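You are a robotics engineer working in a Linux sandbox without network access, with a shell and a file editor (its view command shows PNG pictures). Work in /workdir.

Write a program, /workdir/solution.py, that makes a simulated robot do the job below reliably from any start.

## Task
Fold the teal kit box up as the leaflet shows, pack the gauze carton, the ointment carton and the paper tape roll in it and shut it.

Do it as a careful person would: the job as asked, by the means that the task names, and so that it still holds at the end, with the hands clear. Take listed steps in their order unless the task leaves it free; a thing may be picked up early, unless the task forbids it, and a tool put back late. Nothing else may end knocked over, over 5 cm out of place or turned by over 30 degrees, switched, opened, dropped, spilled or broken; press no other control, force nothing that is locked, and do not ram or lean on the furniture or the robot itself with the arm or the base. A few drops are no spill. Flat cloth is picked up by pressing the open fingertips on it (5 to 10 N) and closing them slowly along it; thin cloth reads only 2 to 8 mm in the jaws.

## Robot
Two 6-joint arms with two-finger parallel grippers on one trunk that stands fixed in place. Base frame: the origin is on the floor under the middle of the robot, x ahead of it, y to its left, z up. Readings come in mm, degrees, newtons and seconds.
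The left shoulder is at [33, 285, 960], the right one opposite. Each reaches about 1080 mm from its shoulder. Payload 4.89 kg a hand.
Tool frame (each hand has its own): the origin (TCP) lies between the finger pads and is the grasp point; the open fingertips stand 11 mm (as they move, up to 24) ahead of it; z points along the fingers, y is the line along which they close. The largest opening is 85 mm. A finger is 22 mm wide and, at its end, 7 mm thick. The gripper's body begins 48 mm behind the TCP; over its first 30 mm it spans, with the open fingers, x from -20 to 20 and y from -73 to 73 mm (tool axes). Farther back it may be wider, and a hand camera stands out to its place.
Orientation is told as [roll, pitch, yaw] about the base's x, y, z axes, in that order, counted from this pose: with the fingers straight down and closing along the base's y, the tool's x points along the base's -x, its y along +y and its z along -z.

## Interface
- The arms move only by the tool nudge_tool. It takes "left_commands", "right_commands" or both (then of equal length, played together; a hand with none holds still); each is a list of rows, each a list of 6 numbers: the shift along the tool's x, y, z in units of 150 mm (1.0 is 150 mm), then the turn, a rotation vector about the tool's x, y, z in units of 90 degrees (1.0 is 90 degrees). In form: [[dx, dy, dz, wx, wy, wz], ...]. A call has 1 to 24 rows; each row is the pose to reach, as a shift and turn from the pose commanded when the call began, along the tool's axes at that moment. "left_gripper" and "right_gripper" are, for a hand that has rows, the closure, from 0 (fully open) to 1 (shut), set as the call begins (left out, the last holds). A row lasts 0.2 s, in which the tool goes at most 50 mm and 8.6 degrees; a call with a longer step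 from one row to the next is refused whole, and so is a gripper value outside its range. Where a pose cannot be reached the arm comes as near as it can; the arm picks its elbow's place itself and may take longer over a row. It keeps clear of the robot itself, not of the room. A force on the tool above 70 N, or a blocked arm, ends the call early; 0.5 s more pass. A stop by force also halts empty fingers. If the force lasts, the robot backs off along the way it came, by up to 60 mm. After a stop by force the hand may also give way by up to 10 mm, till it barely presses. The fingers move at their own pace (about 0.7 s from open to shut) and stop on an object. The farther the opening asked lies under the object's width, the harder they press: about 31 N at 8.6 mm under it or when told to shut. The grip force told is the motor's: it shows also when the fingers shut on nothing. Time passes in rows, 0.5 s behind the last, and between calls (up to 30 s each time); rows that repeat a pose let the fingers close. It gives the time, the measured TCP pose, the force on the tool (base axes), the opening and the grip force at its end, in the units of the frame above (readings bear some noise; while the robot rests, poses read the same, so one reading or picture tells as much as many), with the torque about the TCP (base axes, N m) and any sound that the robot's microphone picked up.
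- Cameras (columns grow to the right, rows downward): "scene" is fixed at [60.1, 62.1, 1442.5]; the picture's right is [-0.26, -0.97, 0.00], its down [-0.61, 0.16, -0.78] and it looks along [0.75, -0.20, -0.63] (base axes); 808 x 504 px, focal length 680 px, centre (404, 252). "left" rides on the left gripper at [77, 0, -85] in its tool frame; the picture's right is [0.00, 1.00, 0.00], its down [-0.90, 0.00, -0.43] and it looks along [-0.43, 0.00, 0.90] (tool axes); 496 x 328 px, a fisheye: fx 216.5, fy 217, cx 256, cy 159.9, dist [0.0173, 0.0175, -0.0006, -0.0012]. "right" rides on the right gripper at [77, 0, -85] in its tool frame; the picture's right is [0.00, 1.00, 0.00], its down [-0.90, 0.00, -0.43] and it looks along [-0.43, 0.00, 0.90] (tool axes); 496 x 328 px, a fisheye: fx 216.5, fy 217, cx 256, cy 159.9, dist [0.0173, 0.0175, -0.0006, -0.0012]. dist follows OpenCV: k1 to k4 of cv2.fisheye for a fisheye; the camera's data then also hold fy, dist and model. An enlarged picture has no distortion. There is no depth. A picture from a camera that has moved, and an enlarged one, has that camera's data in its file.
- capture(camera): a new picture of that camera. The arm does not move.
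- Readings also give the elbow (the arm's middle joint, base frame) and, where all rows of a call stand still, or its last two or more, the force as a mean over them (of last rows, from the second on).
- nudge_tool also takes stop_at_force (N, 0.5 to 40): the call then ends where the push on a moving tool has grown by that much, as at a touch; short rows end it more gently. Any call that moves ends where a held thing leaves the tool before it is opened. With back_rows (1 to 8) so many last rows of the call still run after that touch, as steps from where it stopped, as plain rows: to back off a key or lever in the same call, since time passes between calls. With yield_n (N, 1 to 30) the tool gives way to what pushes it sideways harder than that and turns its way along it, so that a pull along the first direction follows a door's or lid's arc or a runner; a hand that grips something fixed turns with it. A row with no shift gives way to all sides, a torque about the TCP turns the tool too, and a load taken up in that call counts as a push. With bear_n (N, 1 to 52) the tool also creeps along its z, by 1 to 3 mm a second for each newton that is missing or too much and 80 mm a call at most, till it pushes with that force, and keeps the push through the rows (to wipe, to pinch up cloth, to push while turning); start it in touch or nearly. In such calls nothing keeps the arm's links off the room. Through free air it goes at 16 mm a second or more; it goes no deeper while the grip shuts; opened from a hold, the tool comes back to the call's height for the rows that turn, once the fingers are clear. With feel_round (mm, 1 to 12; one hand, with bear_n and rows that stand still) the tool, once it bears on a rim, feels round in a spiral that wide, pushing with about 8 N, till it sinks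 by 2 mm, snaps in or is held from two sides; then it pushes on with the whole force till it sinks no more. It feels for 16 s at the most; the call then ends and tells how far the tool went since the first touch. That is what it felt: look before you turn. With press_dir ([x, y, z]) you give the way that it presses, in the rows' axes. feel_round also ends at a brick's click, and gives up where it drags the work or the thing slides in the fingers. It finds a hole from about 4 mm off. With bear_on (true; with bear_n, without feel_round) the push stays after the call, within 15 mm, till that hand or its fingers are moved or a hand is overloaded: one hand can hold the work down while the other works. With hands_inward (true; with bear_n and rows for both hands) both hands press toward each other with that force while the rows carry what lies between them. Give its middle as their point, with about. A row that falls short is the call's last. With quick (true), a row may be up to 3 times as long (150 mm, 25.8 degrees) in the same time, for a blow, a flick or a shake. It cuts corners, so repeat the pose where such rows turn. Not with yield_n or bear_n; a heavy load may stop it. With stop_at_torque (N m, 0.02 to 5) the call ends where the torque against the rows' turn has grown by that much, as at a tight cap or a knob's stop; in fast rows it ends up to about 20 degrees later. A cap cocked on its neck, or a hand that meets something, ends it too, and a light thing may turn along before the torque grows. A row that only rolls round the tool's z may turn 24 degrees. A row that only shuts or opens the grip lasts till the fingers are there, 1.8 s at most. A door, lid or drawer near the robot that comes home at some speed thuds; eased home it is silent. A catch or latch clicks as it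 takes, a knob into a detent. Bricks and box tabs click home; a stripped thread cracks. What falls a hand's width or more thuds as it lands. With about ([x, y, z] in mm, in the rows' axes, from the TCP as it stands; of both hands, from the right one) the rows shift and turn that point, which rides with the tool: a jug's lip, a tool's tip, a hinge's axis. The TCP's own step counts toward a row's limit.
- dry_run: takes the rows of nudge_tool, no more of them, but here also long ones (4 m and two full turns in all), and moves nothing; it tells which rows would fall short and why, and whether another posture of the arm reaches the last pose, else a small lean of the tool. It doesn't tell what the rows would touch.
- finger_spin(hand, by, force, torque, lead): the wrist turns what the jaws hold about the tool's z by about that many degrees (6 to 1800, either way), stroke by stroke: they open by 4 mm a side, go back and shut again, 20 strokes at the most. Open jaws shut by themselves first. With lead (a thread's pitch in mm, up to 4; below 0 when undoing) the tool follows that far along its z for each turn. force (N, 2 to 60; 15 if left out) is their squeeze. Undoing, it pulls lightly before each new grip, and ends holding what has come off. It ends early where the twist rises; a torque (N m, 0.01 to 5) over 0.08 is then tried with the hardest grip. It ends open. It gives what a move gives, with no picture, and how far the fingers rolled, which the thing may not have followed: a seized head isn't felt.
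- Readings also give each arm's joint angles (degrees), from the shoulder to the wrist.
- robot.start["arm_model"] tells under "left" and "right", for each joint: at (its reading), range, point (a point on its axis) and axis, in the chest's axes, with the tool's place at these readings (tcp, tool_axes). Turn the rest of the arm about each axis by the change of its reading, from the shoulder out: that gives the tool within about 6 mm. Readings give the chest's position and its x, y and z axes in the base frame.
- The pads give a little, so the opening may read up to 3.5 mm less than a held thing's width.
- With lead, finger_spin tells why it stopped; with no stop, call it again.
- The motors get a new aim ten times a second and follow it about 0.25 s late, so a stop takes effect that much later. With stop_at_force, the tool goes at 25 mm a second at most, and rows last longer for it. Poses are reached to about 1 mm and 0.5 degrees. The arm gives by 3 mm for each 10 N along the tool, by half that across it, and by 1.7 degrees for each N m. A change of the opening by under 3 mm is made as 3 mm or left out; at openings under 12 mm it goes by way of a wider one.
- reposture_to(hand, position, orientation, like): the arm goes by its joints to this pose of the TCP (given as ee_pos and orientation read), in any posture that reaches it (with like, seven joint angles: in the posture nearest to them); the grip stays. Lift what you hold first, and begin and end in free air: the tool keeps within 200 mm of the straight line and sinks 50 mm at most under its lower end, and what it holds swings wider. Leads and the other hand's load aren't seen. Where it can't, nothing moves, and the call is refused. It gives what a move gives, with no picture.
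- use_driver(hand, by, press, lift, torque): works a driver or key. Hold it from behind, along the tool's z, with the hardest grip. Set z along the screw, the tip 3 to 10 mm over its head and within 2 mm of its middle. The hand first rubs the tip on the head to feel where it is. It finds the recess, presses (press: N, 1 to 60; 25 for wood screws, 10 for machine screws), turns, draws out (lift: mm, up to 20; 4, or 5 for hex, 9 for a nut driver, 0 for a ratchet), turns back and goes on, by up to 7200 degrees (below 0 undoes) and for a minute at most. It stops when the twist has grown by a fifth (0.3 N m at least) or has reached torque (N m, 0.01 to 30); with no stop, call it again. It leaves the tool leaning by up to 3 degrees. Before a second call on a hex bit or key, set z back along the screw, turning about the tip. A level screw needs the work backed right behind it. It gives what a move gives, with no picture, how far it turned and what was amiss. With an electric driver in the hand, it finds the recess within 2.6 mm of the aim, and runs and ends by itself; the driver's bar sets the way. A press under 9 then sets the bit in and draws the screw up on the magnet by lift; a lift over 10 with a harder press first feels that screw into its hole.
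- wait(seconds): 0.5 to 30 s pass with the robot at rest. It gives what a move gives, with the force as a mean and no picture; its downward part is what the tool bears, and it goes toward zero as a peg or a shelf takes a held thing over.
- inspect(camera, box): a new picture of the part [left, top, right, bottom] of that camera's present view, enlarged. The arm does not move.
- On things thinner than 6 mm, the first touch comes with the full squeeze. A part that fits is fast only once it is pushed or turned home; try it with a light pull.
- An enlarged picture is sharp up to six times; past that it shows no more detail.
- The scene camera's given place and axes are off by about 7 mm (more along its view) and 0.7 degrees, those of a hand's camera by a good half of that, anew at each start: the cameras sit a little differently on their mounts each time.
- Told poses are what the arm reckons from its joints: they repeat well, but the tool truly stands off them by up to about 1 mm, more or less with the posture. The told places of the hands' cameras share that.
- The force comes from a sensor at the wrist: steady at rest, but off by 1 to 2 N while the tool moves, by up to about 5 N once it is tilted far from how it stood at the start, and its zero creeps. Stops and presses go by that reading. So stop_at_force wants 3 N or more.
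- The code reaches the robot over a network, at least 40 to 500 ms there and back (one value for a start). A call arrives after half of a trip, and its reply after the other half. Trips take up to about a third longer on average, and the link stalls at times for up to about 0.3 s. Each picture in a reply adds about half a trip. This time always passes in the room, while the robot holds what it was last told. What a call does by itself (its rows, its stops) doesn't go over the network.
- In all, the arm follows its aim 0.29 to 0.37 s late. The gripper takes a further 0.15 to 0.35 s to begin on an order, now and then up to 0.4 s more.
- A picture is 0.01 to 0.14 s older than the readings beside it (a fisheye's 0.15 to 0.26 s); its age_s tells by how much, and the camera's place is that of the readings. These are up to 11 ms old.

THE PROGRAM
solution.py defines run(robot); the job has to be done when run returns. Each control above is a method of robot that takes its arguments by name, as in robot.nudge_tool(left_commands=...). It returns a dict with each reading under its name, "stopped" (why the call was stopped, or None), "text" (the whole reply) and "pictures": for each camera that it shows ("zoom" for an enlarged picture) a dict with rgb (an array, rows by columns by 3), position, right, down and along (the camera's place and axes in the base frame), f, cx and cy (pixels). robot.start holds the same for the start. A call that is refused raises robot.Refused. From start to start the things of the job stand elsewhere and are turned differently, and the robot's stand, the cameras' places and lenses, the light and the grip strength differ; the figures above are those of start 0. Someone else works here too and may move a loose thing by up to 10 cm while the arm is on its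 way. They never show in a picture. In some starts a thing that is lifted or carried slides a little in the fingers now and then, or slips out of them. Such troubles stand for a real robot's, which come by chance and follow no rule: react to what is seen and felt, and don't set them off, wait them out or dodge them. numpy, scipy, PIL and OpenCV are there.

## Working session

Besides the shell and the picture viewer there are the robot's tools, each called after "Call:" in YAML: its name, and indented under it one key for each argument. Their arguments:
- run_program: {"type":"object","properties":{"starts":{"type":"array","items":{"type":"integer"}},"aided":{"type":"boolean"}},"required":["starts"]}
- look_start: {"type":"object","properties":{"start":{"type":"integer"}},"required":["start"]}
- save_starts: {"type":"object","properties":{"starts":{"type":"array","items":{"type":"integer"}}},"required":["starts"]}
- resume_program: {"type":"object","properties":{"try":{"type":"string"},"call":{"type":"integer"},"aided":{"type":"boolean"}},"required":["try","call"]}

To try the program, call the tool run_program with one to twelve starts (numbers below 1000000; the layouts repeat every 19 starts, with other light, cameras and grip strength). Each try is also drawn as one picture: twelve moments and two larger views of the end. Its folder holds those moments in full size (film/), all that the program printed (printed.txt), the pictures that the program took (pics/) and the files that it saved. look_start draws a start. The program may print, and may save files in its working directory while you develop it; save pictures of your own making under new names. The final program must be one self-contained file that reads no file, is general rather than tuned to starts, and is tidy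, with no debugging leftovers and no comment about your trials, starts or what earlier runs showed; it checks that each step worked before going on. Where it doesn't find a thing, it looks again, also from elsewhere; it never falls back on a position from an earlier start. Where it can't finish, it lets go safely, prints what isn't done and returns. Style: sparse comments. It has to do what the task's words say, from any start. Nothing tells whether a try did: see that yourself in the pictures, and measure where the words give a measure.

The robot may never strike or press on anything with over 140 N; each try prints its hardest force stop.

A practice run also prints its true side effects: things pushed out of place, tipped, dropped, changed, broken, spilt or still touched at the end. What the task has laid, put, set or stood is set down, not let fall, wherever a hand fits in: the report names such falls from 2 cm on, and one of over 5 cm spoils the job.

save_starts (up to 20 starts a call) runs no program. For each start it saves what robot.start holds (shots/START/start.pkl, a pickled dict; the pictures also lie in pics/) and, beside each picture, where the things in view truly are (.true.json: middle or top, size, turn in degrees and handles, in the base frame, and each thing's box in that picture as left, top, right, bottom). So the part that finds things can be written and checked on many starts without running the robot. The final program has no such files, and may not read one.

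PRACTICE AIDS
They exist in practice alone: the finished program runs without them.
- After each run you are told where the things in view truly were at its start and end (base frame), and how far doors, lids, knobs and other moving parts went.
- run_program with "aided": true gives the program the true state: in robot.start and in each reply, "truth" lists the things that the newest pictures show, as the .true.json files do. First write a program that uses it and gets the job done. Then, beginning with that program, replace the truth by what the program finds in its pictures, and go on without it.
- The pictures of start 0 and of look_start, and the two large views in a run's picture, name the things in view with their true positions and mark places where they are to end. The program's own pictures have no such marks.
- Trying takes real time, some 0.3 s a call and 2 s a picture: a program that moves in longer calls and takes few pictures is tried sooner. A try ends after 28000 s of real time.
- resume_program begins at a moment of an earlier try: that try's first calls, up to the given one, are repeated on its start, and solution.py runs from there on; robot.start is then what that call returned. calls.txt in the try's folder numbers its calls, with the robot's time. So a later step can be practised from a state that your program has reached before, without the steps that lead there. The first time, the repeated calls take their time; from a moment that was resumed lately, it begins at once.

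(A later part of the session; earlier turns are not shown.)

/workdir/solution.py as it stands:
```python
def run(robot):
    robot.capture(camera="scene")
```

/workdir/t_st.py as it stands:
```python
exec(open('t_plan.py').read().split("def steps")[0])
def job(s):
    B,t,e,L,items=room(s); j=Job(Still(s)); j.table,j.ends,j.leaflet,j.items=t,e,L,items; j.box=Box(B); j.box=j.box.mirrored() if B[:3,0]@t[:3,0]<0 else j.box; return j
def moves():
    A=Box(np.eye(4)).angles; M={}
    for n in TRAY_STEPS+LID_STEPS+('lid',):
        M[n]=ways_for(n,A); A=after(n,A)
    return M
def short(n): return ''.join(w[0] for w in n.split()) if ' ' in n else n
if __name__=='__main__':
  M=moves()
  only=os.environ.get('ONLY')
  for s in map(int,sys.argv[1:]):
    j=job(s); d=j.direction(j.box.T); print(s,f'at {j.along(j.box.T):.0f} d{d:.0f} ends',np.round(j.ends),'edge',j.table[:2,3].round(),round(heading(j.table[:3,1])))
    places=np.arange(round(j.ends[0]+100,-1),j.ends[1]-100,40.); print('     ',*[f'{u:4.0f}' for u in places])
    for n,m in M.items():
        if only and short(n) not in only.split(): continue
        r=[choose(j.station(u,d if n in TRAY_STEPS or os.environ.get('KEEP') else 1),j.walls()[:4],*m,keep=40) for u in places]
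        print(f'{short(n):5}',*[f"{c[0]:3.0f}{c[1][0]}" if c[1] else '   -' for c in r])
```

```bash
cd /workdir && sed -n 285,318p sol/p8_job.py; cat sol/p7_bench.py
```

```text
        if not self.is_rolled():
            worker, (_, upright, down, out), helper, stages = self.approach(*ways_for('inner', self.box.angles))
            self.doubts = ['front'], [*SPRUNG, after('inner')]
            self.press({helper: stages[1][0]})
            rig.move({worker: upright[0]}, step=18, rest=1)
            rig.move({worker: upright}, step=6)
            for pose, (opening, _, _) in zip(down, ROLL_ARC):
                rig.move({worker: pose}, step=3, rest=1 if opening > 20 else 3, grip={worker: opening})
            rig.move({worker: out[0]}, rest=3, grip={worker: 30})
            rig.move({worker: out})
            rig.move({helper: stages[0]}, step=15, rest=2)
            rig.trail = []
            self.update(self.box.T, after('inner'))
            self.locate()
        for x, force in ((0, 18), (-45, 22), (20, 26), (0, 34)):
            if self.is_rolled() and rig.heard.count('click') < 2:
                pressing = press_ways([(x, -70.5, WALL_TOP, 0)], card(self.box.angles), most=8)
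                hand, (_, touch, _) = self.approach(pressing)
                self.doubts = (), SPRUNG
                self.press({hand: touch[0]}, force)
                self.lift_off([hand])
                self.locate()
        return self.is_rolled()

    def is_rolled(self):
        return self.box.angles['front'] > 80 and self.box.angles['inner'] > 70

    def free_places(self, name, poses):
        """Places on the table, in its axes, that are well clear of the box at these poses and of the other things."""
        spots = grid(np.arange(-470, -50, 30), np.arange(self.ends[0] + 70, self.ends[1] - 70, 30), [0])
        points = apply(self.table, spots)
        reach = np.min([np.linalg.norm((points - ARM_BASE * MIRROR[h])[:, :2], axis=1) for h in HANDS], 0)
        room = np.minimum(self.room_at(points, poses) - 30,
                          clearance(points[:, None] + 5 * Z, np.zeros(1), self.walls(but=name))) - SIZES[name][0] / 2
# ---------------------------------------------------------------- knowing where things are

TYPICAL_HEIGHT = 740.0  # of a table; a first guess only
TABLE_DEPTH = 550.0


class Bench:
    """The table with the box and the items on it, as last seen."""

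    def __init__(self, robot):
        self.rig = Rig(robot)
        self.box = self.table = self.ends = self.leaflet = None
        self.items = {}
        self.doubts = (), ()  # hinges that a move may have changed, and guesses at how they stand
        self.chosen, self.shunned = [], []
        self.stale = False  # whether items may have been shoved since they were seen

    def survey(self):
        rig = self.rig
        views = list(rig.first_view.values())
        self.find_blank(views)
        self.find_room(views)
        for hand in HANDS:
            rig.grip(hand, 0)
        for hand in HANDS:
            self.park([OTHER[hand]])
            views += self.look_round(hand, apply(self.box.T, 55 * Y), (400, 400, 400, 260))
        self.park(HANDS)
        views += [rig.look('scene'), rig.look('scene', self.box.corners()) or rig.look('scene')]
        self.box = fit_box(self.box, views, cameras=rig.errors, height=20)[0]
        self.find_room(views)
        self.feel_height()
        self.box = fit_box(self.box, views, reaches=(3, 2, 1.5), cameras=rig.errors)[0]
        self.find_room(views)

    def find_blank(self, views):
        for _ in range(2):
            for view in views:
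                middle = teal_patch(view, TYPICAL_HEIGHT)
                if middle is None:
                    continue
                for error in self.rig.errors.values():
                    error[:] = 0
                box = search_box(Box(frame(p=middle)), views, 110, range(0, 360, 8))
                self.box = fit_box(box, views, reaches=(20, 12, 8, 5, 3, 2), cameras=self.rig.errors, height=20)[0]
                found, total = support(self.box, views, reach=4)
                if found > max(80, 0.5 * total):
                    return
            self.rig.move({h: shifted(self.rig.target[h], 80 * Z) for h in HANDS}, step=25, rest=2)
            views[:] = [self.rig.look(camera) for camera in self.rig.errors]
        raise Failed('the flat box was not found')

    def find_room(self, views):
        self.table = find_edge(self.box, views)
        if self.box.T[:3, 0] @ self.table[:3, 0] < 0:
            self.box = self.box.mirrored()
        self.leaflet = find_leaflet(self.table, views)
        for name in SIZES:
            self.items[name] = find_item(name, views, self.table, *self.raster())
        things = [pose[:3, 3] + [[-20], [20]] * self.table[:3, 1] for pose in self.seen().values()]
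        self.ends = find_ends(self.table, views, np.vstack([self.box.corners(), *things]))

    def raster(self):
        return np.arange(-TABLE_DEPTH - 20, 12, 3.0), np.arange(-640, 640, 3.0)

    def seen(self):
        return {name: pose for name, pose in self.items.items() if pose is not None}

    def lying_on(self, *panels):
        return [name for name, pose in self.seen().items() if self.box.bears(pose[:3, 3], panels)]

    def lies_flat(self, name):
        return self.items[name][2, 2] > 0.999 and self.items[name][2, 3] < self.table[2, 3] + 5

    def update(self, T, angles=None):
        """Notes the box's new pose and angles; what lies on it goes along."""
        for name in self.lying_on(*FLOORS):
            self.items[name] = T @ np.linalg.inv(self.box.T) @ self.items[name]
        self.box = Box(T, self.box.angles | (angles or {}))

    def walls(self, margin=0.0, but=None):
        """What the arms keep away from, other than the table's top and the box."""
        T, end = self.table, self.ends[1]
        return [block(T, (-900, -2000, -700), (margin - TABLE_DEPTH, 2000, 1500)),
                block(T, (-900, -2000, 230 - margin), (margin - TABLE_DEPTH + 70, 2000, 380 + margin)),
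                block(T, (-900, end - margin / 2, -700), (1500, end + 300, 1500)),
                block(self.leaflet, (0, -LEAFLET[1] / 2 - 8, -40), (LEAFLET[0] + 5, LEAFLET[1] / 2 + 8, 9 + margin))
                ] + [item_block(name, pose, -10) for name, pose in self.seen().items() if name != but]

    def obstacles(self, margin=0.0):
        top = block(self.table, (-TABLE_DEPTH, self.ends[0] - 100, -60), (0, self.ends[1], margin))
        return self.walls(margin) + [top] + moved_blocks(self.box.T, card(self.box.angles))

    def park(self, hands):
        """Takes hands to rest, where there is a free way."""
        for hand in hands:
            for blocks in (self.obstacles(margin=40), self.obstacles()):
                with contextlib.suppress(NoWay):
                    self.rig.travel({hand: rest_pose(hand, blocks)}, blocks)
                    break

    def look_round(self, hand, target, distances):
        """Pictures of a place from poses that differ as much as they can."""
        rig, poses, views = self.rig, [self.rig.target[hand]], []
        for distance in distances:
            ways = look_ways(target, distance)
            costs, choices, _, _ = ways.rated(hand, np.eye(4), self.obstacles(margin=40), 300)
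            easy = [ways.make(*choice)[0][0] for cost, choice in zip(costs, choices) if cost < costs[0] + 6]
            easy = [pose for pose in easy if abs(joints(hand, pose)[5]) < 120]
            if easy:
                poses.append(max(easy, key=lambda P: min(gap(P, Q)[1] + 100 * np.linalg.norm(P[:3, 2] - Q[:3, 2])
                                                         for Q in poses[-2:])))
        for pose in sorted(poses[1:], key=lambda P: joints(hand, P)[5]):
            try:
                rig.travel({hand: pose}, self.obstacles(margin=40))
            except NoWay:
                continue
            views.append(rig.look(hand))
        return views

    def plan(self, worker, helper=None):
        """Chooses hands and ways, if possible others than have led to trouble. Gives each hand's ways and choice."""
        for ways in filter(None, (worker, helper)):
            ways.shun(self.shunned)
        _, hand, *choices = choose(self.box.T, self.walls(), worker, helper)
        if hand is None:
            raise NoWay('the arms cannot reach that')
        return [(h, ways, choice) for h, ways, choice in zip((hand, OTHER[hand]), (worker, helper), choices) if ways]

    def stages(self, part):
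        _, ways, choice = part
        return [in_room(self.box.T, stage) for stage in ways.make(*choice)]

    def approach(self, worker, helper=None):
        """Brings the hands over the box for a move and looks again from there. Gives each hand and its stages."""
        parts = self.plan(worker, helper)
        self.chosen = [choice for _, _, choice in parts]
        for _ in range(2):
            self.rig.travel({part[0]: self.stages(part)[0][0] for part in parts}, self.obstacles(),
                            {hand: ways.opening for hand, ways, _ in parts})
            arrived = dict(self.rig.target)
            self.confirm()
            if all(max(gap(arrived[h], self.rig.target[h])) < 1 for h in HANDS):
                break
        else:
            self.rig.travel({part[0]: self.stages(part)[0][0] for part in parts}, self.obstacles())
        return [value for part in parts for value in (part[0], self.stages(part))]

    def confirm(self):
        before = self.box.T
        self.locate()
        distance, angle = gap(before, self.box.T)
        if distance > 12 or angle > 4:
            raise Failed('the box has moved')

    def pictures(self, points):
        views = [self.rig.look(camera, points) for camera in self.rig.errors]
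        return [view for view in views if view]

    def locate(self, thorough=False):
        """Looks where the box is and how the hinges in doubt stand."""
        hinges, guesses = self.doubts
        for attempt in range(1 if thorough else 0, 3):
            views = self.better_pictures(apply(self.box.T, 40 * Y)) if attempt else self.pictures(self.box.corners())
            box = fit_box(self.box, views, reaches=(10, 6, 3))[0]
            if attempt:
                found = search_box(self.box, views, 130, range(-42, 43, 6))
                found = fit_box(found, views, reaches=(20, 12, 8, 5, 3))[0]
                box = max(box, found, key=lambda tried: support(tried, views)[0])
            box = likeliest(box, views, guesses)
            bent = {name: 2 for name, angle in box.angles.items() if abs(angle) > 3}
            fitted, spread = fit_box(box, views, bent | dict.fromkeys(hinges, 5), reaches=(5, 3, 2, 1.5))
            found, total = support(fitted, views)
            self.report(Box(fitted.T, box.angles | {name: fitted.angles[name] for name in hinges}), spread[:3], hinges, found, total, attempt)
            if found > max(40, (0.55 if attempt else 0.7) * total) and spread[:3].max() < 0.8:
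                self.update(fitted.T, box.angles | {name: fitted.angles[name] for name in hinges})
                self.doubts = (), ()
                return
        raise Failed('the box was not found again')

    def sight(self, name):
        """Looks where an item is: near its last place first, then all over the table."""
        last = self.items[name]
        if last is not None and not self.lies_flat(name):
            return
        for attempt in range(2 if last is None else 0, 4):
            if attempt < 2:
                around = last[:3, 3] + grid(*[span(-130, 130, 65)] * 2, [0])
                views = self.better_pictures(last[:3, 3]) if attempt else self.pictures(around)
                found = find_item(name, views, frame(p=last[:3, 3]), *[np.arange(-170, 170, 3.0)] * 2)
            else:
                views = self.better_pictures(apply(self.table, (-200, self.ends[attempt % 2] * 0.6, 0)))
                found = find_item(name, views, self.table, *self.raster())
            if found is not None:
                if last is not None:
                    period = {GAUZE: 90, OINTMENT: 180, TAPE: 1e-3}[name]
                    turn = wrap(heading(found[:3, 0]) - heading(last[:3, 0]), period)
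                    found = frame(rot(turn * Z) @ last[:3, :3], found[:3, 3])
                self.items[name] = found
                self.report_item(name)
                return
        raise Failed(f'the {name} was not found')

    def examine(self, name):
        """Looks from several sides how an item lies, and those on the box. Tells whether it is near its last place."""
        views, found = self.better_pictures(self.items[name][:3, 3]), {}
        sheet = apply(self.leaflet, grid(span(15, LEAFLET[0], 30), span(-LEAFLET[1] / 2, LEAFLET[1] / 2, 30), [0]))
        for view in views:
            view.clear &= ~view.covered(np.c_[sheet, np.full(len(sheet), 24)])
        for other in SIZES:
            if other in (name, *self.lying_on(*FLOORS)):
                blocks = [item_block(n, T) for n, T in self.seen().items()
                          if n in found or n not in (name, *self.lying_on(*FLOORS))]
                pose = find_fallen(other, views, self.box, self.table, self.items[other][:3, 3], blocks)
                if pose is not None:
                    self.items[other] = found[other] = pose
                    self.report_item(other)
        return name in found

    def take_stock(self, name):
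        """Looks for the box, and for an item that has fallen or been pushed."""
        self.locate()
        if self.items[name] is None or not self.examine(name):
            self.items[name] = None
            self.sight(name)
            self.examine(name)
        self.stale = False

    def report_item(self, *_):
        pass

    def report(self, *_):
        pass

    def better_pictures(self, target):
        """From higher up and other sides, with the arms out of the scene camera's way."""
        rig, views = self.rig, []
        for hand in HANDS:
            self.park([OTHER[hand]])
            views += self.look_round(hand, target, (340, 300))
        self.park(HANDS)
        return views + [rig.look('scene')]

    def feel_height(self):
        """Touches the box's base to learn the table's height."""
        rig = self.rig
        (part,) = self.plan(press_ways(on_card((0, 0, 0), (-30, 0, 1)), [], most=10))
        hand, (above, touch, _) = part[0], self.stages(part)
        rig.travel({hand: above[0]}, self.obstacles())
        rig.move({hand: shifted(touch[0], 14 * Z)}, step=20, rest=2)
        if not rig.move({hand: shifted(touch[0], -14 * Z)}, step=1.5, stop_at_force=6):
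            raise Failed('the finger did not meet the box')
        rise = rig.pose(hand)[2, 3] - 0.3 - touch[0][2, 3]
        rig.move({hand: above[0]}, step=20, rest=2)
        self.box = self.box.moved(rise * Z)

    def press(self, poses, force=15.0):
        """Sets shut fingers down at these poses, and corrects their depth till they bear about that force."""
        rig = self.rig
        rig.move({h: shifted(pose, 12 * Z) for h, pose in poses.items()}, step=20, rest=3)
        idle = {h: rig.force(h)[2] for h in poses}
        depths = dict.fromkeys(poses, PRELOAD * force / 15)
        for _ in range(6):
            rig.move({h: shifted(pose, -depths[h] * Z) for h, pose in poses.items()}, step=5, rest=3, most=force + 25)
            missing = {h: force - (rig.force(h)[2] - idle[h]) for h in poses}
            if max(map(abs, missing.values())) < 3.5:
                return depths
            depths = {h: depths[h] + np.clip(0.35 * missing[h], -3, 3.5) for h in poses}
        raise Failed('a finger does not bear on the box as it should')

    def lift_off(self, hands, height=115.0):
        rig = self.rig
        level = self.table[2, 3] + height
        rig.move({h: shifted(rig.target[h], max(level - rig.target[h][2, 3], 0) * Z) for h in hands}, step=15, rest=2)
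        rig.trail = []
```

Call:
resume_program:
  try: "074_start119"
  call: 480

```text
start 119: the program ran to its end; ended at 1051 s after 1 calls; force stops 0; side effects: none; picture: runs/083_start119/film.png
truly, at the start (base frame, mm): teal kit box middle [658.0, -114.0, 741.0], turned -145.0 degrees; gauze carton middle [851.0, -414.0, 751.0], turned 4.0 degrees; teal kit box inside top [659.0, -116.0, 743.0], turned -145.0 degrees; ointment carton middle [1011.0, -365.0, 750.0], turned -116.0 degrees; paper tape roll middle [417.0, 71.0, 749.0], turned -15.0 degrees; teal kit box right lid wing middle [683.0, -334.0, 741.0], turned to 0.0 degrees (shut 90.0, open 0.0); teal kit box right back ear middle [619.0, -261.0, 741.0], turned to 0.0 degrees (shut 90.0, open 0.0); teal kit box left front ear middle [695.0, 34.0, 741.0], turned to -0.0 degrees (shut 90.0, open 0.0); teal kit box lid middle [768.0, -271.0, 741.0], turned to 0.0 degrees (shut 90.0, open 0.0); teal kit box inner wall middle [570.0, 11.0, 741.0], turned to 0.0 degrees (shut 90.0, open 0.0); teal kit box lid flap middle [819.0, -343.0, 741.0], turned to 0.0 degrees (shut 90.0, open 0.0); teal kit box wall top middle [586.0, -12.0, 741.0], turned to -0.0 degrees (shut 90.0, open 0.0); teal kit box right side middle [563.0, -181.0, 741.0], turned to 0.0 degrees (shut 90.0, open 0.0); teal kit box front wall middle [601.0, -34.0, 741.0], turned to -0.0 degrees (shut 90.0, open 0.0); teal kit box back wall middle [714.0, -195.0, 741.0], turned to -0.0 degrees (shut 90.0, open 0.0); teal kit box left side middle [752.0, -48.0, 741.0], turned to 0.0 degrees (shut 90.0, open 0.0)
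truly, at the end (base frame, mm): teal kit box middle [528.0, -187.0, 741.0], turned -135.0 degrees; gauze carton middle [551.0, -102.0, 802.0], turned 23.0 degrees; teal kit box inside top [530.0, -189.0, 743.0], turned -135.0 degrees; ointment carton middle [1011.0, -365.0, 750.0], turned -116.0 degrees; paper tape roll middle [417.0, 71.0, 749.0], turned -15.0 degrees; teal kit box wall top middle [478.0, -137.0, 790.0], turned to 84.3 degrees (shut 90.0, open 0.0); teal kit box left side middle [593.0, -123.0, 766.0], turned to 90.3 degrees (shut 90.0, open 0.0); teal kit box left back ear middle [623.0, -191.0, 765.0], turned to 91.6 degrees (shut 90.0, open 0.0); teal kit box inner wall middle [481.0, -140.0, 767.0], turned to 94.8 degrees (shut 90.0, open 0.0); teal kit box front wall middle [476.0, -135.0, 766.0], turned to 89.4 degrees (shut 90.0, open 0.0); teal kit box right back ear middle [533.0, -282.0, 765.0], turned to 91.4 degrees (shut 90.0, open 0.0); teal kit box back wall middle [598.0, -257.0, 744.0], turned to 6.6 degrees (shut 90.0, open 0.0); teal kit box right side middle [464.0, -252.0, 766.0], turned to 90.3 degrees (shut 90.0, open 0.0); teal kit box left lid wing middle [723.0, -263.0, 773.0], turned to 100.0 degrees (shut 90.0, open 0.0); teal kit box lid middle [663.0, -322.0, 754.0], turned to -0.5 degrees (shut 90.0, open 0.0); teal kit box right lid wing middle [604.0, -383.0, 773.0], turned to 96.0 degrees (shut 90.0, open 0.0)
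truly, parts that move: teal kit box right lid wing turns from 90 (shut) to 0 (open) degrees: 0 at the start, 0 to 96 on the way, 96 at the end; teal kit box right back ear turns from 90 (shut) to 0 (open) degrees: 0 at the start, 0 to 91.4 on the way, 91.4 at the end; teal kit box left front ear turns from 90 (shut) to 0 (open) degrees: -0 at the start, -0 to -0 on the way, -0 at the end; teal kit box lid turns from 90 (shut) to 0 (open) degrees: 0 at the start, -0.5 to 0 on the way, -0.5 at the end; teal kit box inner wall turns from 90 (shut) to 0 (open) degrees: 0 at the start, 0 to 94.8 on the way, 94.8 at the end; teal kit box lid flap turns from 90 (shut) to 0 (open) degrees: 0 at the start, 0 to 0 on the way, 0 at the end; teal kit box wall top turns from 90 (shut) to 0 (open) degrees: -0 at the start, -0 to 84.3 on the way, 84.3 at the end; teal kit box right side turns from 90 (shut) to 0 (open) degrees: 0 at the start, 0 to 90.3 on the way, 90.3 at the end
```

```bash
cd /workdir && grep -l "taken anew" runs/*/printed.txt | while read f; do echo "$f: $(grep 'taken anew' $f | cut -c1-160 | tr '\n' '|')"; done; ls runs/074_start112 runs/074_start112/film | head -40
```

```text
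runs/072_start55/printed.txt: The gauze carton has to be taken anew: injected.|The gauze carton has to be taken anew: the fingers met something on their way down.|The gauze carton has to be taken anew: the fingers met something on their way down.|The ointment carton has to be taken anew: injected.|The paper tape roll has to be taken anew: injected.|The paper tape roll has to be taken anew: the fingers are empty.|
runs/073_start55/printed.txt: The gauze carton has to be taken anew: injected.|The gauze carton has to be taken anew: the fingers met something on their way down.|The ointment carton has to be taken anew: injected.|The paper tape roll has to be taken anew: injected.|
runs/074_start115/printed.txt: The gauze carton has to be taken anew: stopped in row 16 (right hand): the held thing left the tool.|
runs/074_start119/printed.txt: The gauze carton has to be taken anew: stopped in row 24 (right hand): the held thing left the tool.|
runs/074_start120/printed.txt: The gauze carton has to be taken anew: the fingers are empty.|
runs/080_start55/printed.txt: The gauze carton has to be taken anew: injected.|
runs/081_start55/printed.txt: The gauze carton has to be taken anew: injected.|The ointment carton has to be taken anew: injected.|The paper tape roll has to be taken anew: injected.|
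runs/074_start112:
calls.txt
film
film.png
pics
printed.txt
solution.py

runs/074_start112/film:
00_0s.png
01_39s.png
02_83s.png
03_165s.png
04_235s.png
05_333s.png
06_421s.png
07_580s.png
08_809s.png
09_1003s.png
10_1143s.png
11_1295s.png
```

```bash
cd /workdir && cat sol/p5_rig.py
```

```text
# ---------------------------------------------------------------- moving

GRIP_STEP = 3.0  # the fingers close on a carton in steps this small, so as not to dent it
FELT = 3.0  # the least grip force that tells of a thing between them


def rest_pose(hand, blocks):
    """A high pose, as far out of the scene camera's way as the room allows."""
    poses = chain(hand, np.array([(pan, -22.0, 104, 82, 90, 0) for pan in (-20, -10, 0, 10)]))[0]
    return poses[np.minimum(Posture(hand, poses, WIDEST).room(blocks), 60).argmax()]


class Slipped(Failed):
    """A held thing left the fingers."""


class Rig:
    """The robot's controls, in poses of the room."""

    def __init__(self, robot):
        self.robot, self.reading = robot, robot.start
        self.aim = {h: self.pose(h) for h in HANDS}
        self.target = dict(self.aim)
        self.opening = {h: min(self.width(h), WIDEST) for h in HANDS}
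        self.load = {h: () for h in HANDS}
        self.heard, self.trail = '', []
        self.errors = {camera: np.zeros(6) for camera in ('scene', *HANDS)}
        self.first_pose = dict(self.aim)
        self.first_view = {c: self.view(c, robot.start['pictures'].get(c) or robot.capture(camera=c)['pictures'][c])
                           for c in self.errors}

    def pose(self, hand):
        R = Rotation.from_euler('xyz', self.reading[hand + '_orientation'], degrees=True).as_matrix()
        return frame(R @ DOWN, self.reading[hand + '_ee_pos'])

    def force(self, hand):
        return np.array(self.reading[hand + '_force'], float)

    def width(self, hand):
        return self.reading[hand + '_grip_width']

    def squeeze(self, hand):
        return self.reading[hand + '_grip_force']

    def listen(self, reply):
        self.heard += ' '.join(line for line in reply['text'].splitlines() if line.startswith('heard'))
        return reply

    def note(self, reply):
        self.reading = reply
        return self.listen(reply)

    def wait(self, seconds):
        self.note(self.robot.wait(seconds=seconds))

    def view(self, camera, picture):
        arms = [Posture(h, self.pose(h), min(self.width(h), WIDEST), self.load[h]) for h in HANDS]
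        balls = np.vstack([MAST] + [np.c_[arm.balls, arm.radii + 3] for arm in arms])
        return View(camera, picture, self.pose(camera)[:3, :3] if camera in HANDS else np.eye(3), self.errors, balls)

    def look(self, camera, points=None):
        """A picture; with points, enlarged on them, or None where they are out of sight."""
        if points is None:
            return self.view(camera, self.listen(self.robot.capture(camera=camera))['pictures'][camera])
        lens = self.first_view[camera]
        if camera in HANDS:
            points = apply(self.first_pose[camera] @ np.linalg.inv(self.pose(camera)), points)
        pixels = lens.project(points)
        pixels = pixels[lens.inside(pixels)]
        if len(pixels) < 4:
            return None
        size = lens.size
        middle, half = (pixels.max(0) + pixels.min(0)) / 2, np.ptp(pixels, axis=0) / 2 + 12
        if (half > 0.36 * size).any():
            return self.look(camera)
        half = size * max((half / size).max(), 0.125)
        middle = np.clip(middle, half, size - half)
        reply = self.robot.inspect(camera=camera, box=[int(v) for v in (*(middle - half), *(middle + half))])
        return self.view(camera, self.listen(reply)['pictures']['zoom'])

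    def rows(self, keys, step, turn):
        """Key poses of both hands, filled in so that no step is too long, each with its key's number."""
        rows, last = [], self.aim
        for number, key in enumerate(keys):
            count = max(1, *(int(np.ceil(np.max(np.divide(gap(last[h], key[h]), (step, turn))))) for h in HANDS))
            rows += [(number, {h: blend(last[h], key[h], (k + 1) / count) for h in HANDS}) for k in range(count)]
            last = key
        return rows

    def move(self, paths, step=10.0, turn=6.0, rest=0, grip=None, most=36.0, **options):
        """Takes the hands through their poses together, with no more than the most force; a hand without a path
        keeps its target. Tells whether it ended at a touch."""
        paths = {h: np.reshape(paths.get(h, self.target[h]), (-1, 4, 4)) for h in HANDS}
        count = max(map(len, paths.values())) + rest
        keys = [{h: path[min(k, len(path) - 1)] for h, path in paths.items()} for k in range(count)]
        self.target = dict(keys[-1])
        passed = [dict(self.aim)]
        self.trail.append((passed, {h: self.opening[h] for h in grip or ()}))
        self.opening.update(grip or {})
        grips = {h + '_gripper': float(1 - opening / WIDEST) for h, opening in (grip or {}).items()}
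        rows, stops = self.rows(keys, step, turn), 0
        while rows:
            part, rows = rows[:24], rows[24:]
            commands = {}
            for h in HANDS:
                steps = [np.linalg.inv(self.aim[h]) @ row[h] for _, row in part]
                commands[h + '_commands'] = [[*(S[:3, 3] / 150), *(rotvec(S[:3, :3]) / 90)] for S in steps]
            stop = self.note(self.robot.nudge_tool(**commands, **grips, **options))['stopped']
            self.aim, grips = dict(part[-1][1]), {}
            if not stop:
                short = dict(re.findall(r'(left|right) hand out of reach[^:]*: row (\d+)', self.reading['text']))
                passed += [row for _, row in part[:min((int(number) - 1 for number in short.values()), default=None)]]
                self.settle(short)
                if max(np.linalg.norm(self.force(h)) for h in HANDS) > most:
                    self.target = dict(self.aim)
                    raise Failed('a hand met something hard')
                continue
            done = min(int(re.search(r'row (\d+)|$', stop).group(1) or 1), len(part))
            self.aim = {h: self.pose(h) for h in HANDS}
            off = [sum(sum(gap(row[h], self.aim[h])) for h in HANDS) for _, row in part[:done]]
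            passed += [row for _, row in part[:np.argmin(off)]]
            stops += 1
            if 'left the tool' in stop and not any(map(len, self.load.values())) and stops < 5:
                rows = self.rows(keys[part[done - 1][0]:], step, turn)
                continue
            self.target = dict(self.aim)
            if 'as was asked' in stop:
                return True
            raise (Slipped if 'left the tool' in stop else Failed)(stop.split(';')[0])
        return False

    def rub(self, hand, way, force):
        """Sets a fingertip down with this force and draws it along; it follows what sinks under it."""
        last = way @ self.aim[hand][:3, :3] / 150
        rows = [[*(share * last), 0, 0, 0] for share in np.clip(np.linspace(-0.4, 1, 22), 0, 1)]
        self.note(self.robot.nudge_tool(**{hand + '_commands': rows}, bear_n=force))
        self.aim[hand] = self.target[hand] = self.pose(hand)
        self.trail = []

    def draw_back(self):
        """Undoes all moves since the empty hands were last in free air; a held thing goes back to its place."""
        trail = self.trail[::-1]
        try:
            for passed, openings in trail:
                self.move({h: [row[h] for row in passed[::-1]] for h in HANDS}, step=25, turn=8, rest=1, most=np.inf)
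                for hand, opening in openings.items():
                    self.load[hand] = self.load[hand] if opening <= self.opening[hand] else ()
                    self.grip(hand, opening)
        finally:
            self.trail = []

    def grip(self, hand, opening):
        if abs(opening - self.opening[hand]) > 0.5:
            self.move({}, rest=4, grip={hand: opening})

    def check_grip(self, hand):
        """The fingers close a little further before they count as empty."""
        if self.squeeze(hand) < FELT:
            self.grip(hand, self.opening[hand] - GRIP_STEP)
            self.trail.pop()
        if self.squeeze(hand) < FELT:
            raise Slipped('the fingers are empty')

    def settle(self, hands):
        """In free air, or where an arm has fallen short, the measured pose is what counts as commanded."""
        for hand in hands:
            distance, angle = gap(self.aim[hand], self.pose(hand))
            self.aim[hand] = self.pose(hand)
            if distance > 15 or angle > 6:
                self.target = dict(self.aim)
                raise NoWay(f'the {hand} hand did not get to its place')

    def posture(self, hand, poses=None):
        return Posture(hand, self.target[hand] if poses is None else poses, self.opening[hand], self.load[hand])

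    def route(self, hand, start, goal, other, blocks, plain):
        """A path from pose to pose that keeps clear of the blocks and the other arm."""
        other = self.posture(OTHER[hand], other)

        def room(poses):
            arm = self.posture(hand, poses)
            return np.minimum(np.minimum(arm.room(blocks), arm.own_room()),
                              ball_gaps(arm.balls, arm.shy_radii, other.balls, other.shy_radii) - 10)

        def free(poses):
            away = np.linalg.norm(poses[:, None, :3, 3] - ends[:, :3, 3], axis=-1)
            return room(poses) >= np.minimum(22, (room_at_ends - 4 + 0.15 * away).min(1))

        ends = np.array([start, goal])
        room_at_ends = room(ends)
        paths = trial_paths(hand, ends, None if plain else free) if room_at_ends[1] > -3 else ()
        return next((thinned(poses) for poses in paths if free(poses).all()), None)

    def travel(self, goals, blocks, openings=None, step=48):
        """Brings the hands to their goals, one after the other; one that is in the way goes to rest first."""
        empty = not any(map(len, self.load.values()))
        for hand, opening in (openings or {}).items():
            self.grip(hand, min(opening, self.opening[hand]))
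        for hand in HANDS:
            idle, other = hand not in goals, OTHER[hand]
            if idle and other in goals:
                arms = self.posture(hand), self.posture(other, goals[other])
                if ball_gaps(arms[0].balls, arms[0].radii, arms[1].balls, arms[1].radii) < 130:
                    goals = goals | {hand: rest_pose(hand, blocks)}
        goals = [(h, T) for h, T in goals.items() if max(gap(self.target[h], T)) > 0.5]
        asides = [[]] + [[(h, rest_pose(h, blocks))] for h in HANDS]
        asides += [asides[1] + asides[2], asides[2] + asides[1]]
        named = dict(goals)
        for plain, aside, order in itertools.product((True, False), asides, itertools.permutations(goals)):
            poses, legs = dict(self.target), []
            for hand, goal in aside + list(order):
                path = self.route(hand, poses[hand], goal, poses[OTHER[hand]], blocks, plain)
                if path is None:
                    break
                poses[hand] = goal
                legs.append((hand, path))
            else:
                for hand, path in legs:
                    self.trail = [] if empty else self.trail
                    self.move({hand: path}, step=step, turn=8.4, rest=2)
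                    self.settle([hand])
                for hand, opening in (openings or {}).items():
                    self.grip(hand, opening)
                self.trail = [] if empty else self.trail
                return
        raise NoWay(f"no free way for the {' and '.join(named)} hand")


PACE = np.array([1, 1, 1, 0.6, 0.6, 0.3])  # how much each joint's turn moves the arm


def small_steps(*stations):
    """Joint angles in small steps, from the first of these through the others."""
    return np.vstack([np.linspace(a, b, int(np.abs((b - a) * PACE).max() / 1.5) + 2)[1:]
                      for a, b in zip(stations, stations[1:])])


def trial_paths(hand, ends, free):
    """Paths between two poses within the joints' ranges, the plainest first; with a test for free poses, also a
    roundabout one."""
    first, last = joints(hand, ends)
    low, high = np.min([JOINT_LOW, first, last], 0) - 2, np.max([JOINT_HIGH, first, last], 0) + 2
    count = int(np.max(np.divide(gap(*ends), (12, 3)))) + 2
    straight = np.array([blend(*ends, t) for t in np.linspace(0, 1, count)])
    q = joints(hand, straight)
    if ((q > low) & (q < high)).all() and np.abs(np.diff(q, axis=0)).max() < 8:
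        yield straight[1:]
    for lifts in sorted(itertools.product((0, 50, 110, 190), repeat=2), key=sum):
        lifted = joints(hand, np.array([shifted(pose, lift * Z) for pose, lift in zip(ends, lifts)]))
        lifted[:, 2] = np.maximum(lifted[:, 2], np.minimum([first[2], last[2]], 15))
        if ((lifted > low) & (lifted < high)).all():
            yield chain(hand, small_steps(first, *lifted, last))[0]
    low, high = np.maximum(low, np.minimum(first, last) - 45), np.minimum(high, np.maximum(first, last) + 45)
    stations = free and roundabout(first, last, low, high, lambda angles: free(chain(hand, angles)[0]))
    if stations:
        yield chain(hand, small_steps(*stations))[0]


def roundabout(first, last, low, high, free):
    """Stations of a way by the joints: free strokes branch out from both ends till they meet."""
    random, trees = np.random.default_rng(0), ([[first]], [[last]])

    def grow(tree, goal):
        branch = min(tree, key=lambda known: np.linalg.norm((known[-1] - goal) * PACE))
        way = small_steps(branch[-1], goal)
        count = np.argmin([*free(way), False])
        if count:
            tree.append(branch + [way[count - 1]])
        return count == len(way)

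    for k in range(200):
        one, other = trees[k % 2], trees[1 - k % 2]
        grow(one, random.uniform(low, high))
        if grow(other, one[-1][-1]):
            left, stations = trees[0][-1][1:] + trees[1][-1][::-1], [first]
            while left:
                skip = max([0] + [n for n, q in enumerate(left) if free(small_steps(stations[-1], q)).all()])
                stations, left = stations + [left[skip]], left[skip + 1:]
            return stations
    return None


def thinned(poses):
    """As few of the poses as keep each step within one row."""
    kept = [poses[0]]
    for pose, following in zip(poses, poses[1:]):
        distance, angle = gap(kept[-1], following)
        if distance > 42 or angle > 8:
            kept.append(pose)
    return np.array(kept + [poses[-1]])
```

```bash
cd /workdir && cat t_rep.py; cat fin.py; cat t_un.py
```

```text
exec(open('t_st.py').read().rsplit("if __name__",1)[0])
CAM=frame(np.column_stack([[0,1,0],unit(np.array([-.9,0,-.43])),unit(np.array([-.43,0,.9]))]),[77,0,-85])
def picture(f):
    d=json.load(open(f[:-3]+'json')); d['rgb']=cv2.imread(f)[:,:,::-1]; return d
def hand_pose(d):
    R=Rotation.from_matrix(np.column_stack([d[k] for k in ('right','down','along')])).as_matrix(); return frame(R,d['position'])@np.linalg.inv(CAM)
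def put(rig,h,P,w):
    rig.reading=dict(rig.reading); rig.reading[h+'_ee_pos']=P[:3,3]; rig.reading[h+'_orientation']=Rotation.from_matrix(P[:3,:3]@DOWN).as_euler('xyz',degrees=True); rig.reading[h+'_grip_width']=w
def rebuild(run):
    n=int(run.split('start')[1])%19; F=sorted(glob.glob(f'runs/{run}/pics/*.png')); S=Still(n); S.start=dict(S.start)
    S.start['pictures']={c:picture(f'runs/{run}/pics/000_{c}.png') for c in ('scene',*HANDS)}
    for h in HANDS:
        P=hand_pose(S.start['pictures'][h]); S.start[h+'_ee_pos']=P[:3,3]; S.start[h+'_orientation']=Rotation.from_matrix(P[:3,:3]@DOWN).as_euler('xyz',degrees=True)
    j=Job(S); rig=j.rig; V=list(rig.first_view.values()); j.find_blank(V); j.find_room(V); rest={h:rest_pose(h,j.obstacles(margin=40)) for h in HANDS}
    for f in F[3:]:
        c=f.split('_')[-1][:-4]; d=picture(f)
        for h in HANDS: put(rig,h,hand_pose(d) if h==c else rest[h],0)
        V.append(rig.view(c if c in HANDS else 'scene',d))
        if len(V)>4 and V[-2].camera=='scene': break
    j.box=fit_box(j.box,V,cameras=rig.errors,height=20)[0]; j.box=j.box.moved((740-j.box.T[2,3])*Z); j.box=fit_box(j.box,V,reaches=(3,2,1.5),cameras=rig.errors)[0]; j.find_room(V)
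    pickle.dump(([dict(v.__dict__,rgb=v.rgb.round().astype(np.uint8),pixels=None) for v in V],j.box.T,j.table,truth(n)),open(f'sv/{run}.pkl','wb'))
def cached(f):
    V,T,table,TR=pickle.load(open(f,'rb')); out=[]
    for d in V:
        v=View.__new__(View); v.__dict__.update(d); v.rgb=v.rgb.astype(np.float32); out.append(v)
    return out,Box(T),table,TR
if __name__=='__main__':
    for r in sys.argv[1:]:
        if not os.path.exists(f'sv/{r}.pkl'):
            try: rebuild(r)
            except Exception as e: print(r,repr(e))
import glob,re
# the final program: the sources without the dev stubs
s=''.join(open(p).read() for p in sorted(glob.glob('sol/p[1-8]*.py')))
s=re.sub(r'    def (report|report_item|note_trouble)\(.*\n        pass\n\n','',s)
s=re.sub(r' *self\.(report|report_item|note_trouble)\(.*\n','',s)
assert 'report' not in s and 'pickle' not in s
open('solution.py','w').write(s.rstrip()+'\n'); compile(s,'solution.py','exec')
import ast,re,collections
s=open('solution.py').read(); t=ast.parse(s)
defs=set()
for n in ast.walk(t):
    if isinstance(n,(ast.FunctionDef,ast.ClassDef)): defs.add(n.name)
    if isinstance(n,ast.Name) and isinstance(n.ctx,ast.Store): defs.add(n.id)
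    if isinstance(n,ast.Attribute) and isinstance(n.ctx,ast.Store): defs.add(n.attr)
    if isinstance(n,ast.alias): defs.add(n.asname or n.name)
c=collections.Counter(re.findall(r'\w+',s))
print('once:',[d for d in defs if c[d]<2])
for f in ast.walk(t):
    if isinstance(f,ast.FunctionDef):
        st={n.id for n in ast.walk(f) if isinstance(n,ast.Name) and isinstance(n.ctx,ast.Store)}|{a.arg for a in f.args.args}
        ld={n.id for n in ast.walk(f) if isinstance(n,ast.Name) and isinstance(n.ctx,ast.Load)}
        if st-ld-{'_','self'}: print(f.name,st-ld-{'_','self'})
```

```bash
cd /workdir && cat sol/p4_room.py
```

```text
# ---------------------------------------------------------------- the room

def plane(T, xs, ys):
    """The points of a raster in the plane of T, by x and y."""
    return apply(T, grid(xs, ys, [0])).reshape(len(xs), len(ys), 3)


def darkening(views, T, xs, ys, width):
    """How steeply the table's plane darkens along x and y, as a mean over the views; teal does not count."""
    total, count = 0, 0.5
    for view in views:
        rgb = view.sample(plane(T, xs, ys))
        light = np.where(tealness(rgb) < 0.02, np.log(rgb[..., 0] + rgb[..., 1] + 10), np.nan)
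        slope = -np.stack(np.gradient(cv2.GaussianBlur(light, (0, 0), width)), -1)
        size = np.linalg.norm(slope, axis=-1, keepdims=True)
        total = total + np.nan_to_num(slope / (size + 0.04 / width))
        count = count + np.isfinite(size)
    return total / count ** 0.7


def strongest_line(views, T, xs, ys, turns=(0,), width=1):
    """The line across x at which the plane darkens most: its strength, and axes that have it as their y."""
    points, slope, best = grid(xs, ys), darkening(views, T, xs, ys, width).reshape(-1, 2), []
    for turn in turns:
        across, along = rot(turn * Z)[:2, :2].T
        score = np.maximum(slope @ across - np.abs(slope @ along), 0)
        sums = np.histogram(points @ across, xs - (xs[1] - xs[0]) / 2, weights=score)[0]
        sums = np.convolve(sums, [0.5, 1, 0.5], 'same')
        best.append((sums.max(), turn, xs[sums.argmax()]))
    strength, turn, distance = max(best)
    return strength, T @ frame(rot(turn * Z)) @ frame(p=distance * X)


def find_edge(box, views):
    """The table's axes: the origin on its front edge, x off that edge, y along it away from the robot."""
    lines = [strongest_line(views, box.T @ frame(np.diag([side, 1, 1]), 45 * Y), np.arange(60, 340, 4.0),
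                            np.arange(-480, 480, 4.0), np.arange(-42, 42, 0.5)) for side in (1, -1)]
    T = max(lines, key=lambda line: line[0])[1]
    T = strongest_line(views, T, np.arange(-24, 24.0), np.arange(-400, 400.0), np.arange(-2, 2, 0.1), 2)[1]
    return T @ np.diag([1, np.sign(T[:3, 1] @ T[:3, 3]), 1, 1])


def find_ends(T, views, things):
    """Where along the edge the table ends, beyond the points of the things on it."""
    ends = []
    for sign in (-1, 1):
        first = (sign * apply(np.linalg.inv(T), things)[:, 1]).max() + 15
        line = strongest_line(views, T @ frame(np.column_stack([sign * Y, -X, Z])),
                              np.arange(first, first + 360, 4.0), np.arange(20, 500, 4.0))[1]
        ends.append(apply(np.linalg.inv(T), line[:3, 3])[1])
    return ends


LEAFLET = (324, 420)  # up its slope and across
LEAFLET_LEAN = 35


def find_leaflet(T, views):
    """The leaflet's axes: the origin in the middle of its foot, x up its slope, z out of its face."""
    foot = strongest_line(views, T, np.arange(-460, -260, 3.0), np.arange(-360, 360, 3.0), np.arange(-6, 6, 0.5))[1]
    F = foot @ frame(rot([0, -90 - LEAFLET_LEAN, 0]) @ np.diag([1, 1, -1]))
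    xs, ys, wide = np.arange(6, LEAFLET[0], 5.0), np.arange(-500, 500, 5.0), LEAFLET[1] // 5
    sides = darkening(views, F, xs, ys, 1)[..., 1].mean(0)
    teal = np.mean([tealness(view.sample(plane(F, xs, ys))) > 0.08 for view in views], (0, 1))
    score = np.convolve(teal, np.ones(wide + 1), 'valid') / teal.sum() + sides[wide:] - sides[:-wide]
    return F @ frame(p=ys[score.argmax() + wide // 2] * Y)


GAUZE, OINTMENT, TAPE = 'gauze carton', 'ointment carton', 'paper tape roll'
SIZES = {GAUZE: (58, 55, 22), OINTMENT: (92, 28, 21), TAPE: (44, 44, 19)}


def item_block(name, pose, margin=0.0):
    half = np.array(SIZES[name]) * [0.5, 0.5, 1] + margin
    return block(pose, half * [-1, -1, 0], half)


def item_balls(name):
    """Balls that cover an item, in its own axes."""
    length, width, height = SIZES[name]
    if name == TAPE:
        return np.array([(*(13 * rot(turn * Z)[0, :2]), height / 2, 9.5) for turn in range(0, 360, 45)])
    spots = grid(span(10 - length / 2, length / 2 - 10, 14), span(10 - width / 2, width / 2 - 10, 14), [height / 2])
    return np.c_[spots, np.full(len(spots), 10.5)]


def ring_mean(image, inner, outer, step):
    axis = step * np.arange(-int(outer / step), int(outer / step) + 1)
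    radius = np.hypot(*np.meshgrid(axis, axis))
    kernel = ((radius >= inner) & (radius <= outer)).astype(np.float32)
    known = cv2.filter2D(np.isfinite(image).astype(np.float32), -1, kernel)
    total = cv2.filter2D(np.nan_to_num(image).astype(np.float32), -1, kernel)
    return np.where(known > 0.8 * kernel.sum(), total / np.maximum(known, 1), np.nan)


def tints(rgb, ground):
    """Logarithms of red, green and blue against the usual colour of the ground."""
    ground = ground[np.isfinite(ground[..., 0])]
    plain = ground[tealness(ground) < 0.05]
    usual = np.median(plain if len(plain) > 10 else np.vstack([ground, [120, 105, 85]]), 0)
    return np.moveaxis(np.log((rgb + 8) / (usual + 8)), -1, 0)


def hues(r, g, b):
    """How blue and how red these tints are, from 0 to 1."""
    blue, red = np.clip(np.array([b - g - 0.45 * (g - r) - 0.17, r - g - 0.06 - np.maximum(g - b, 0)]) / 0.12, 0, 1)
    return np.maximum(blue - red, 0), red


def likeness(name, rgb, step):
    """How much each place of a top view looks like the middle of this item; about 1 where it is."""
    r, g, b = tints(rgb, rgb)
    if name == TAPE:
        hole, ring, around = (ring_mean(b + r, *radii, step) for radii in ((0, 10), (14.5, 20.5), (25, 31)))
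        return np.minimum(0.6 * (ring - hole), 1.25 * (ring - around) + 0.5)
    blue, red = hues(r, g, b)
    middle = ring_mean(blue, 0, 26, step) if name == GAUZE else ring_mean(red, 0, 18, step)
    return middle - ring_mean(np.nan_to_num(blue if name == GAUZE else red), 55, 75, step)


def spot_item(name, views, T, xs, ys, most=1):
    """The likeliest place of an item on the plane of T, and how sure that is. What few views show counts less."""
    points = plane(T, xs, ys)
    maps = np.array([likeness(name, view.sample(points + SIZES[name][2] * Z), xs[1] - xs[0]) for view in views])
    score = np.nansum(np.clip(maps, -0.2, most), 0) / (np.isfinite(maps).sum(0) + 0.15 * len(views) + 0.01)
    return points.reshape(-1, 3)[score.argmax()], score.max()


def fit_carton(name, views, place):
    """The pose at which the carton's silhouette stands out best from its ground."""
    length, width, height = SIZES[name]
    rim = np.array([row for s in (-0.5, 0.5) for t in np.linspace(-0.42, 0.42, 12)
                    for row in ((t * length, s * width, 0, 0, 2 * s, 0), (s * length, t * width, 0, 2 * s, 0, 0))])
    around = place + 70 * np.array([rot(turn * Z)[0] for turn in range(0, 360, 6)])
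    grounds = [(view, view.sample(around)) for view in views if view.shows(view.project(around)).sum() > 15]

    def contrast(view, ground, points):
        rgb = view.sample(points)
        r, g, b = tints(rgb, ground)
        return np.minimum(np.abs(r - g) + np.abs(b - g) + np.maximum(b, 0), 0.35) * (tealness(rgb) < 0.12)

    yaw, passes = 0, ((range(0, 180, 6), 40, 4, 4), (range(-6, 7, 2), 5, 1, 2), (range(-2, 3), 1, 0.5, 1.2))
    for turns, radius, step, band in passes:
        places, best = place + grid(*[span(-radius, radius, step)] * 2, [0]), []
        for turn in turns:
            R = rot((yaw + turn) * Z)
            points, normals, score = rim[:, :3] @ R.T, rim[:, 3:] @ R.T, np.zeros(len(places))
            for view, ground in grounds:
                facing = (dot(normals, view.eye() - place - points) > 0)[:, None]
                inner = points + np.where(facing, band * (Z - 0.5 * normals), height * Z - band * normals)
                outer = points + np.where(facing, 0, height * Z) + band * normals
                score += np.nansum(contrast(view, ground, places[:, None] + inner)
                                   - contrast(view, ground, places[:, None] + outer), 1)
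            best.append((score.max(), yaw + turn, tuple(places[score.argmax()])))
        _, yaw, place = max(best)
        place = np.array(place)
    return frame(rot(yaw * Z), place)


def find_item(name, views, T, xs, ys):
    """The pose of an item on the plane of T, or None."""
    place, sure = spot_item(name, views, T, xs, ys)
    if sure < 0.2:
        return None
    if name == TAPE:
        return frame(p=spot_item(name, views, frame(p=place), *[np.arange(-42, 43.0)] * 2, most=5)[0])
    return fit_carton(name, views, place)


def surface(name):
    """Points on an item's faces, from its middle, and their normals, each as long as its patch is large."""
    half, rows = np.array(SIZES[name]) / 2, []
    if name == TAPE:
        for out in (rot(turn * Z)[0] for turn in range(0, 360, 18)):
            rows += [(half[0] * out + z * Z, 44 * out) for z in (-8, 0, 8)]
            rows += [(radius * out + side * half * Z, 26 * side * Z) for radius in (15, 21) for side in (-1, 1)]
    else:
        for normal in np.vstack([np.eye(3), -np.eye(3)]):
            face = grid(*([n * h] if n else span(1 - h, h - 1, 9) for n, h in zip(normal, half)))
            rows += [(point, normal * 4 * half[normal == 0].prod() / len(face)) for point in face]
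    return np.moveaxis(rows, 1, 0)


class Evidence:
    """What each pixel of a view says for an item (up to 1) or against it, and how far off the box is there."""

    def __init__(self, name, view, box, table):
        self.view = view
        pixels = np.stack(np.meshgrid(*map(np.arange, view.size)), -1)
        r, g, b = tints(view.rgb, view.sample(plane(table, np.arange(-330, 0, 15), np.arange(-400, 400, 15))))
        depth = first_hit(box, view.eye(), view.rays(pixels).reshape(-1, 3)).reshape(r.shape)
        on_table = (view.on_plane(pixels, table[2, 3]) - table[:3, 3]) @ table[:3, 0] < -3
        blue, red = hues(r, g, b)
        plain = np.clip((0.1 - tealness(view.rgb)) / 0.08, 0, 1 - np.maximum(blue, red))
        bare = plain * on_table * np.isinf(depth) * view.shows(pixels)
        tint, share = (cv2.GaussianBlur(layer, (0, 0), 25) for layer in (bare * (b - r), bare))
        pale = np.minimum((b - r - tint / (share + 0.01) - 0.05) / 0.08, (b + 0.5) / 0.3)
        white = plain * np.where(on_table | np.isfinite(depth), np.clip(pale, 0, 1), 0.3)
        shares = {GAUZE: (2, 0.8, 1.6), OINTMENT: (0.7, 2, 1.7), TAPE: (0.7, 0.7, 2)}[name]
        weight = (np.dstack([blue, red, white]) @ shares - 1 + 0.3 * (plain - white)) * view.shows(pixels)
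        self.layers = np.dstack([weight, np.minimum(depth, 3000)]).astype(np.float32)

    def at(self, points):
        pixels = self.view.project(points)
        weight, depth = np.moveaxis(read_off(self.layers, pixels), -1, 0)
        return weight * (np.linalg.norm(points - self.view.eye(), axis=-1) < depth + 4)


def climb(merit, turns, middles, freedom):
    """The best pose that random steps along the free axes (three turns, three shifts) find from these."""
    random, best = np.random.default_rng(0), np.argsort(-merit(turns, middles))[:48]
    for size in np.geomspace(9, 0.4, 30):
        count = len(best)
        steps = size * random.normal(size=(count, 12, 6)) * np.outer(np.arange(12) > 0, freedom)
        turns = Rotation.from_rotvec(steps[..., :3].reshape(-1, 3) / 25).as_matrix() @ np.repeat(turns[best], 12, 0)
        middles = (middles[best, None] + steps[..., 3:]).reshape(-1, 3)
        merits = merit(turns, middles)
        best = 12 * np.arange(count) + merits.reshape(count, 12).argmax(1)
        best = best[np.argsort(-merits[best])[:int(0.93 * count) + 1]]
    return merits[best[0]], turns[best[0]], middles[best[0]]


def find_fallen(name, views, box, table, place, blocks):
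    """The pose of an item that may lie in any way near this place, outside of the blocks; or None."""
    proofs, (skin, normals) = [Evidence(name, view, box, table) for view in views], surface(name)
    area, level, height = np.linalg.norm(normals, axis=1).sum() / 4, table[2, 3], SIZES[name][2]

    def taken(points):
        return (points[..., 2] < level - 1) | (clearance(points[..., None, :], np.zeros(1), blocks) < -2)

    def merit(turns, middles):
        points, facing = middles[:, None] + skin @ turns.swapaxes(1, 2), normals @ turns.swapaxes(1, 2)
        seen = sum(proof.at(points) * np.maximum(dot(facing, unit(proof.view.eye() - middles)[:, None]), 0)
                   for proof in proofs)
        unlikely = np.linalg.norm(middles - place, axis=1) / 900 + (middles[:, 2] - level) / 500
        return seen.sum(1) / area / len(views) - 2 * taken(points).mean(1) - unlikely

    spots = [*place[:2], level] + grid(*[np.arange(-160, 161, 8)] * 2, range(14, 75, 12))
    spots = spots[(spots - table[:3, 3]) @ table[:3, 0] < 60]
    probes = spots[:, None] + grid(*[(-7, 7)] * 3)
    coarse = (sum(np.maximum(proof.at(probes), 0) for proof in proofs) * ~taken(probes)).mean(1)
    spots = np.repeat(spots[np.argsort(-coarse)[:100]], 18, 0)
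    sure, R, middle = climb(merit, Rotation.random(len(spots), 0).as_matrix(), spots, np.ones(6))
    spots[:, 2] = level + SKIN + height / 2
    flat = climb(merit, np.array([rot(10 * k * Z) for k in range(len(spots))]), spots, (0, 0, 1, 1, 1, 0))
    if max(sure, flat[0]) < 0.02:
        return None
    if flat[0] > 0.82 * sure - 0.02:
        return frame(flat[1], [*flat[2][:2], level + 2 * SKIN * box.bears(flat[2])])
    up = unit(Z - R[2, 0] * R[:, 0]) if name == OINTMENT else R[:, 2] * np.sign(R[2, 2])
    return frame(np.column_stack([R[:, 0], np.cross(up, R[:, 0]), up]), middle - height / 2 * up)
```

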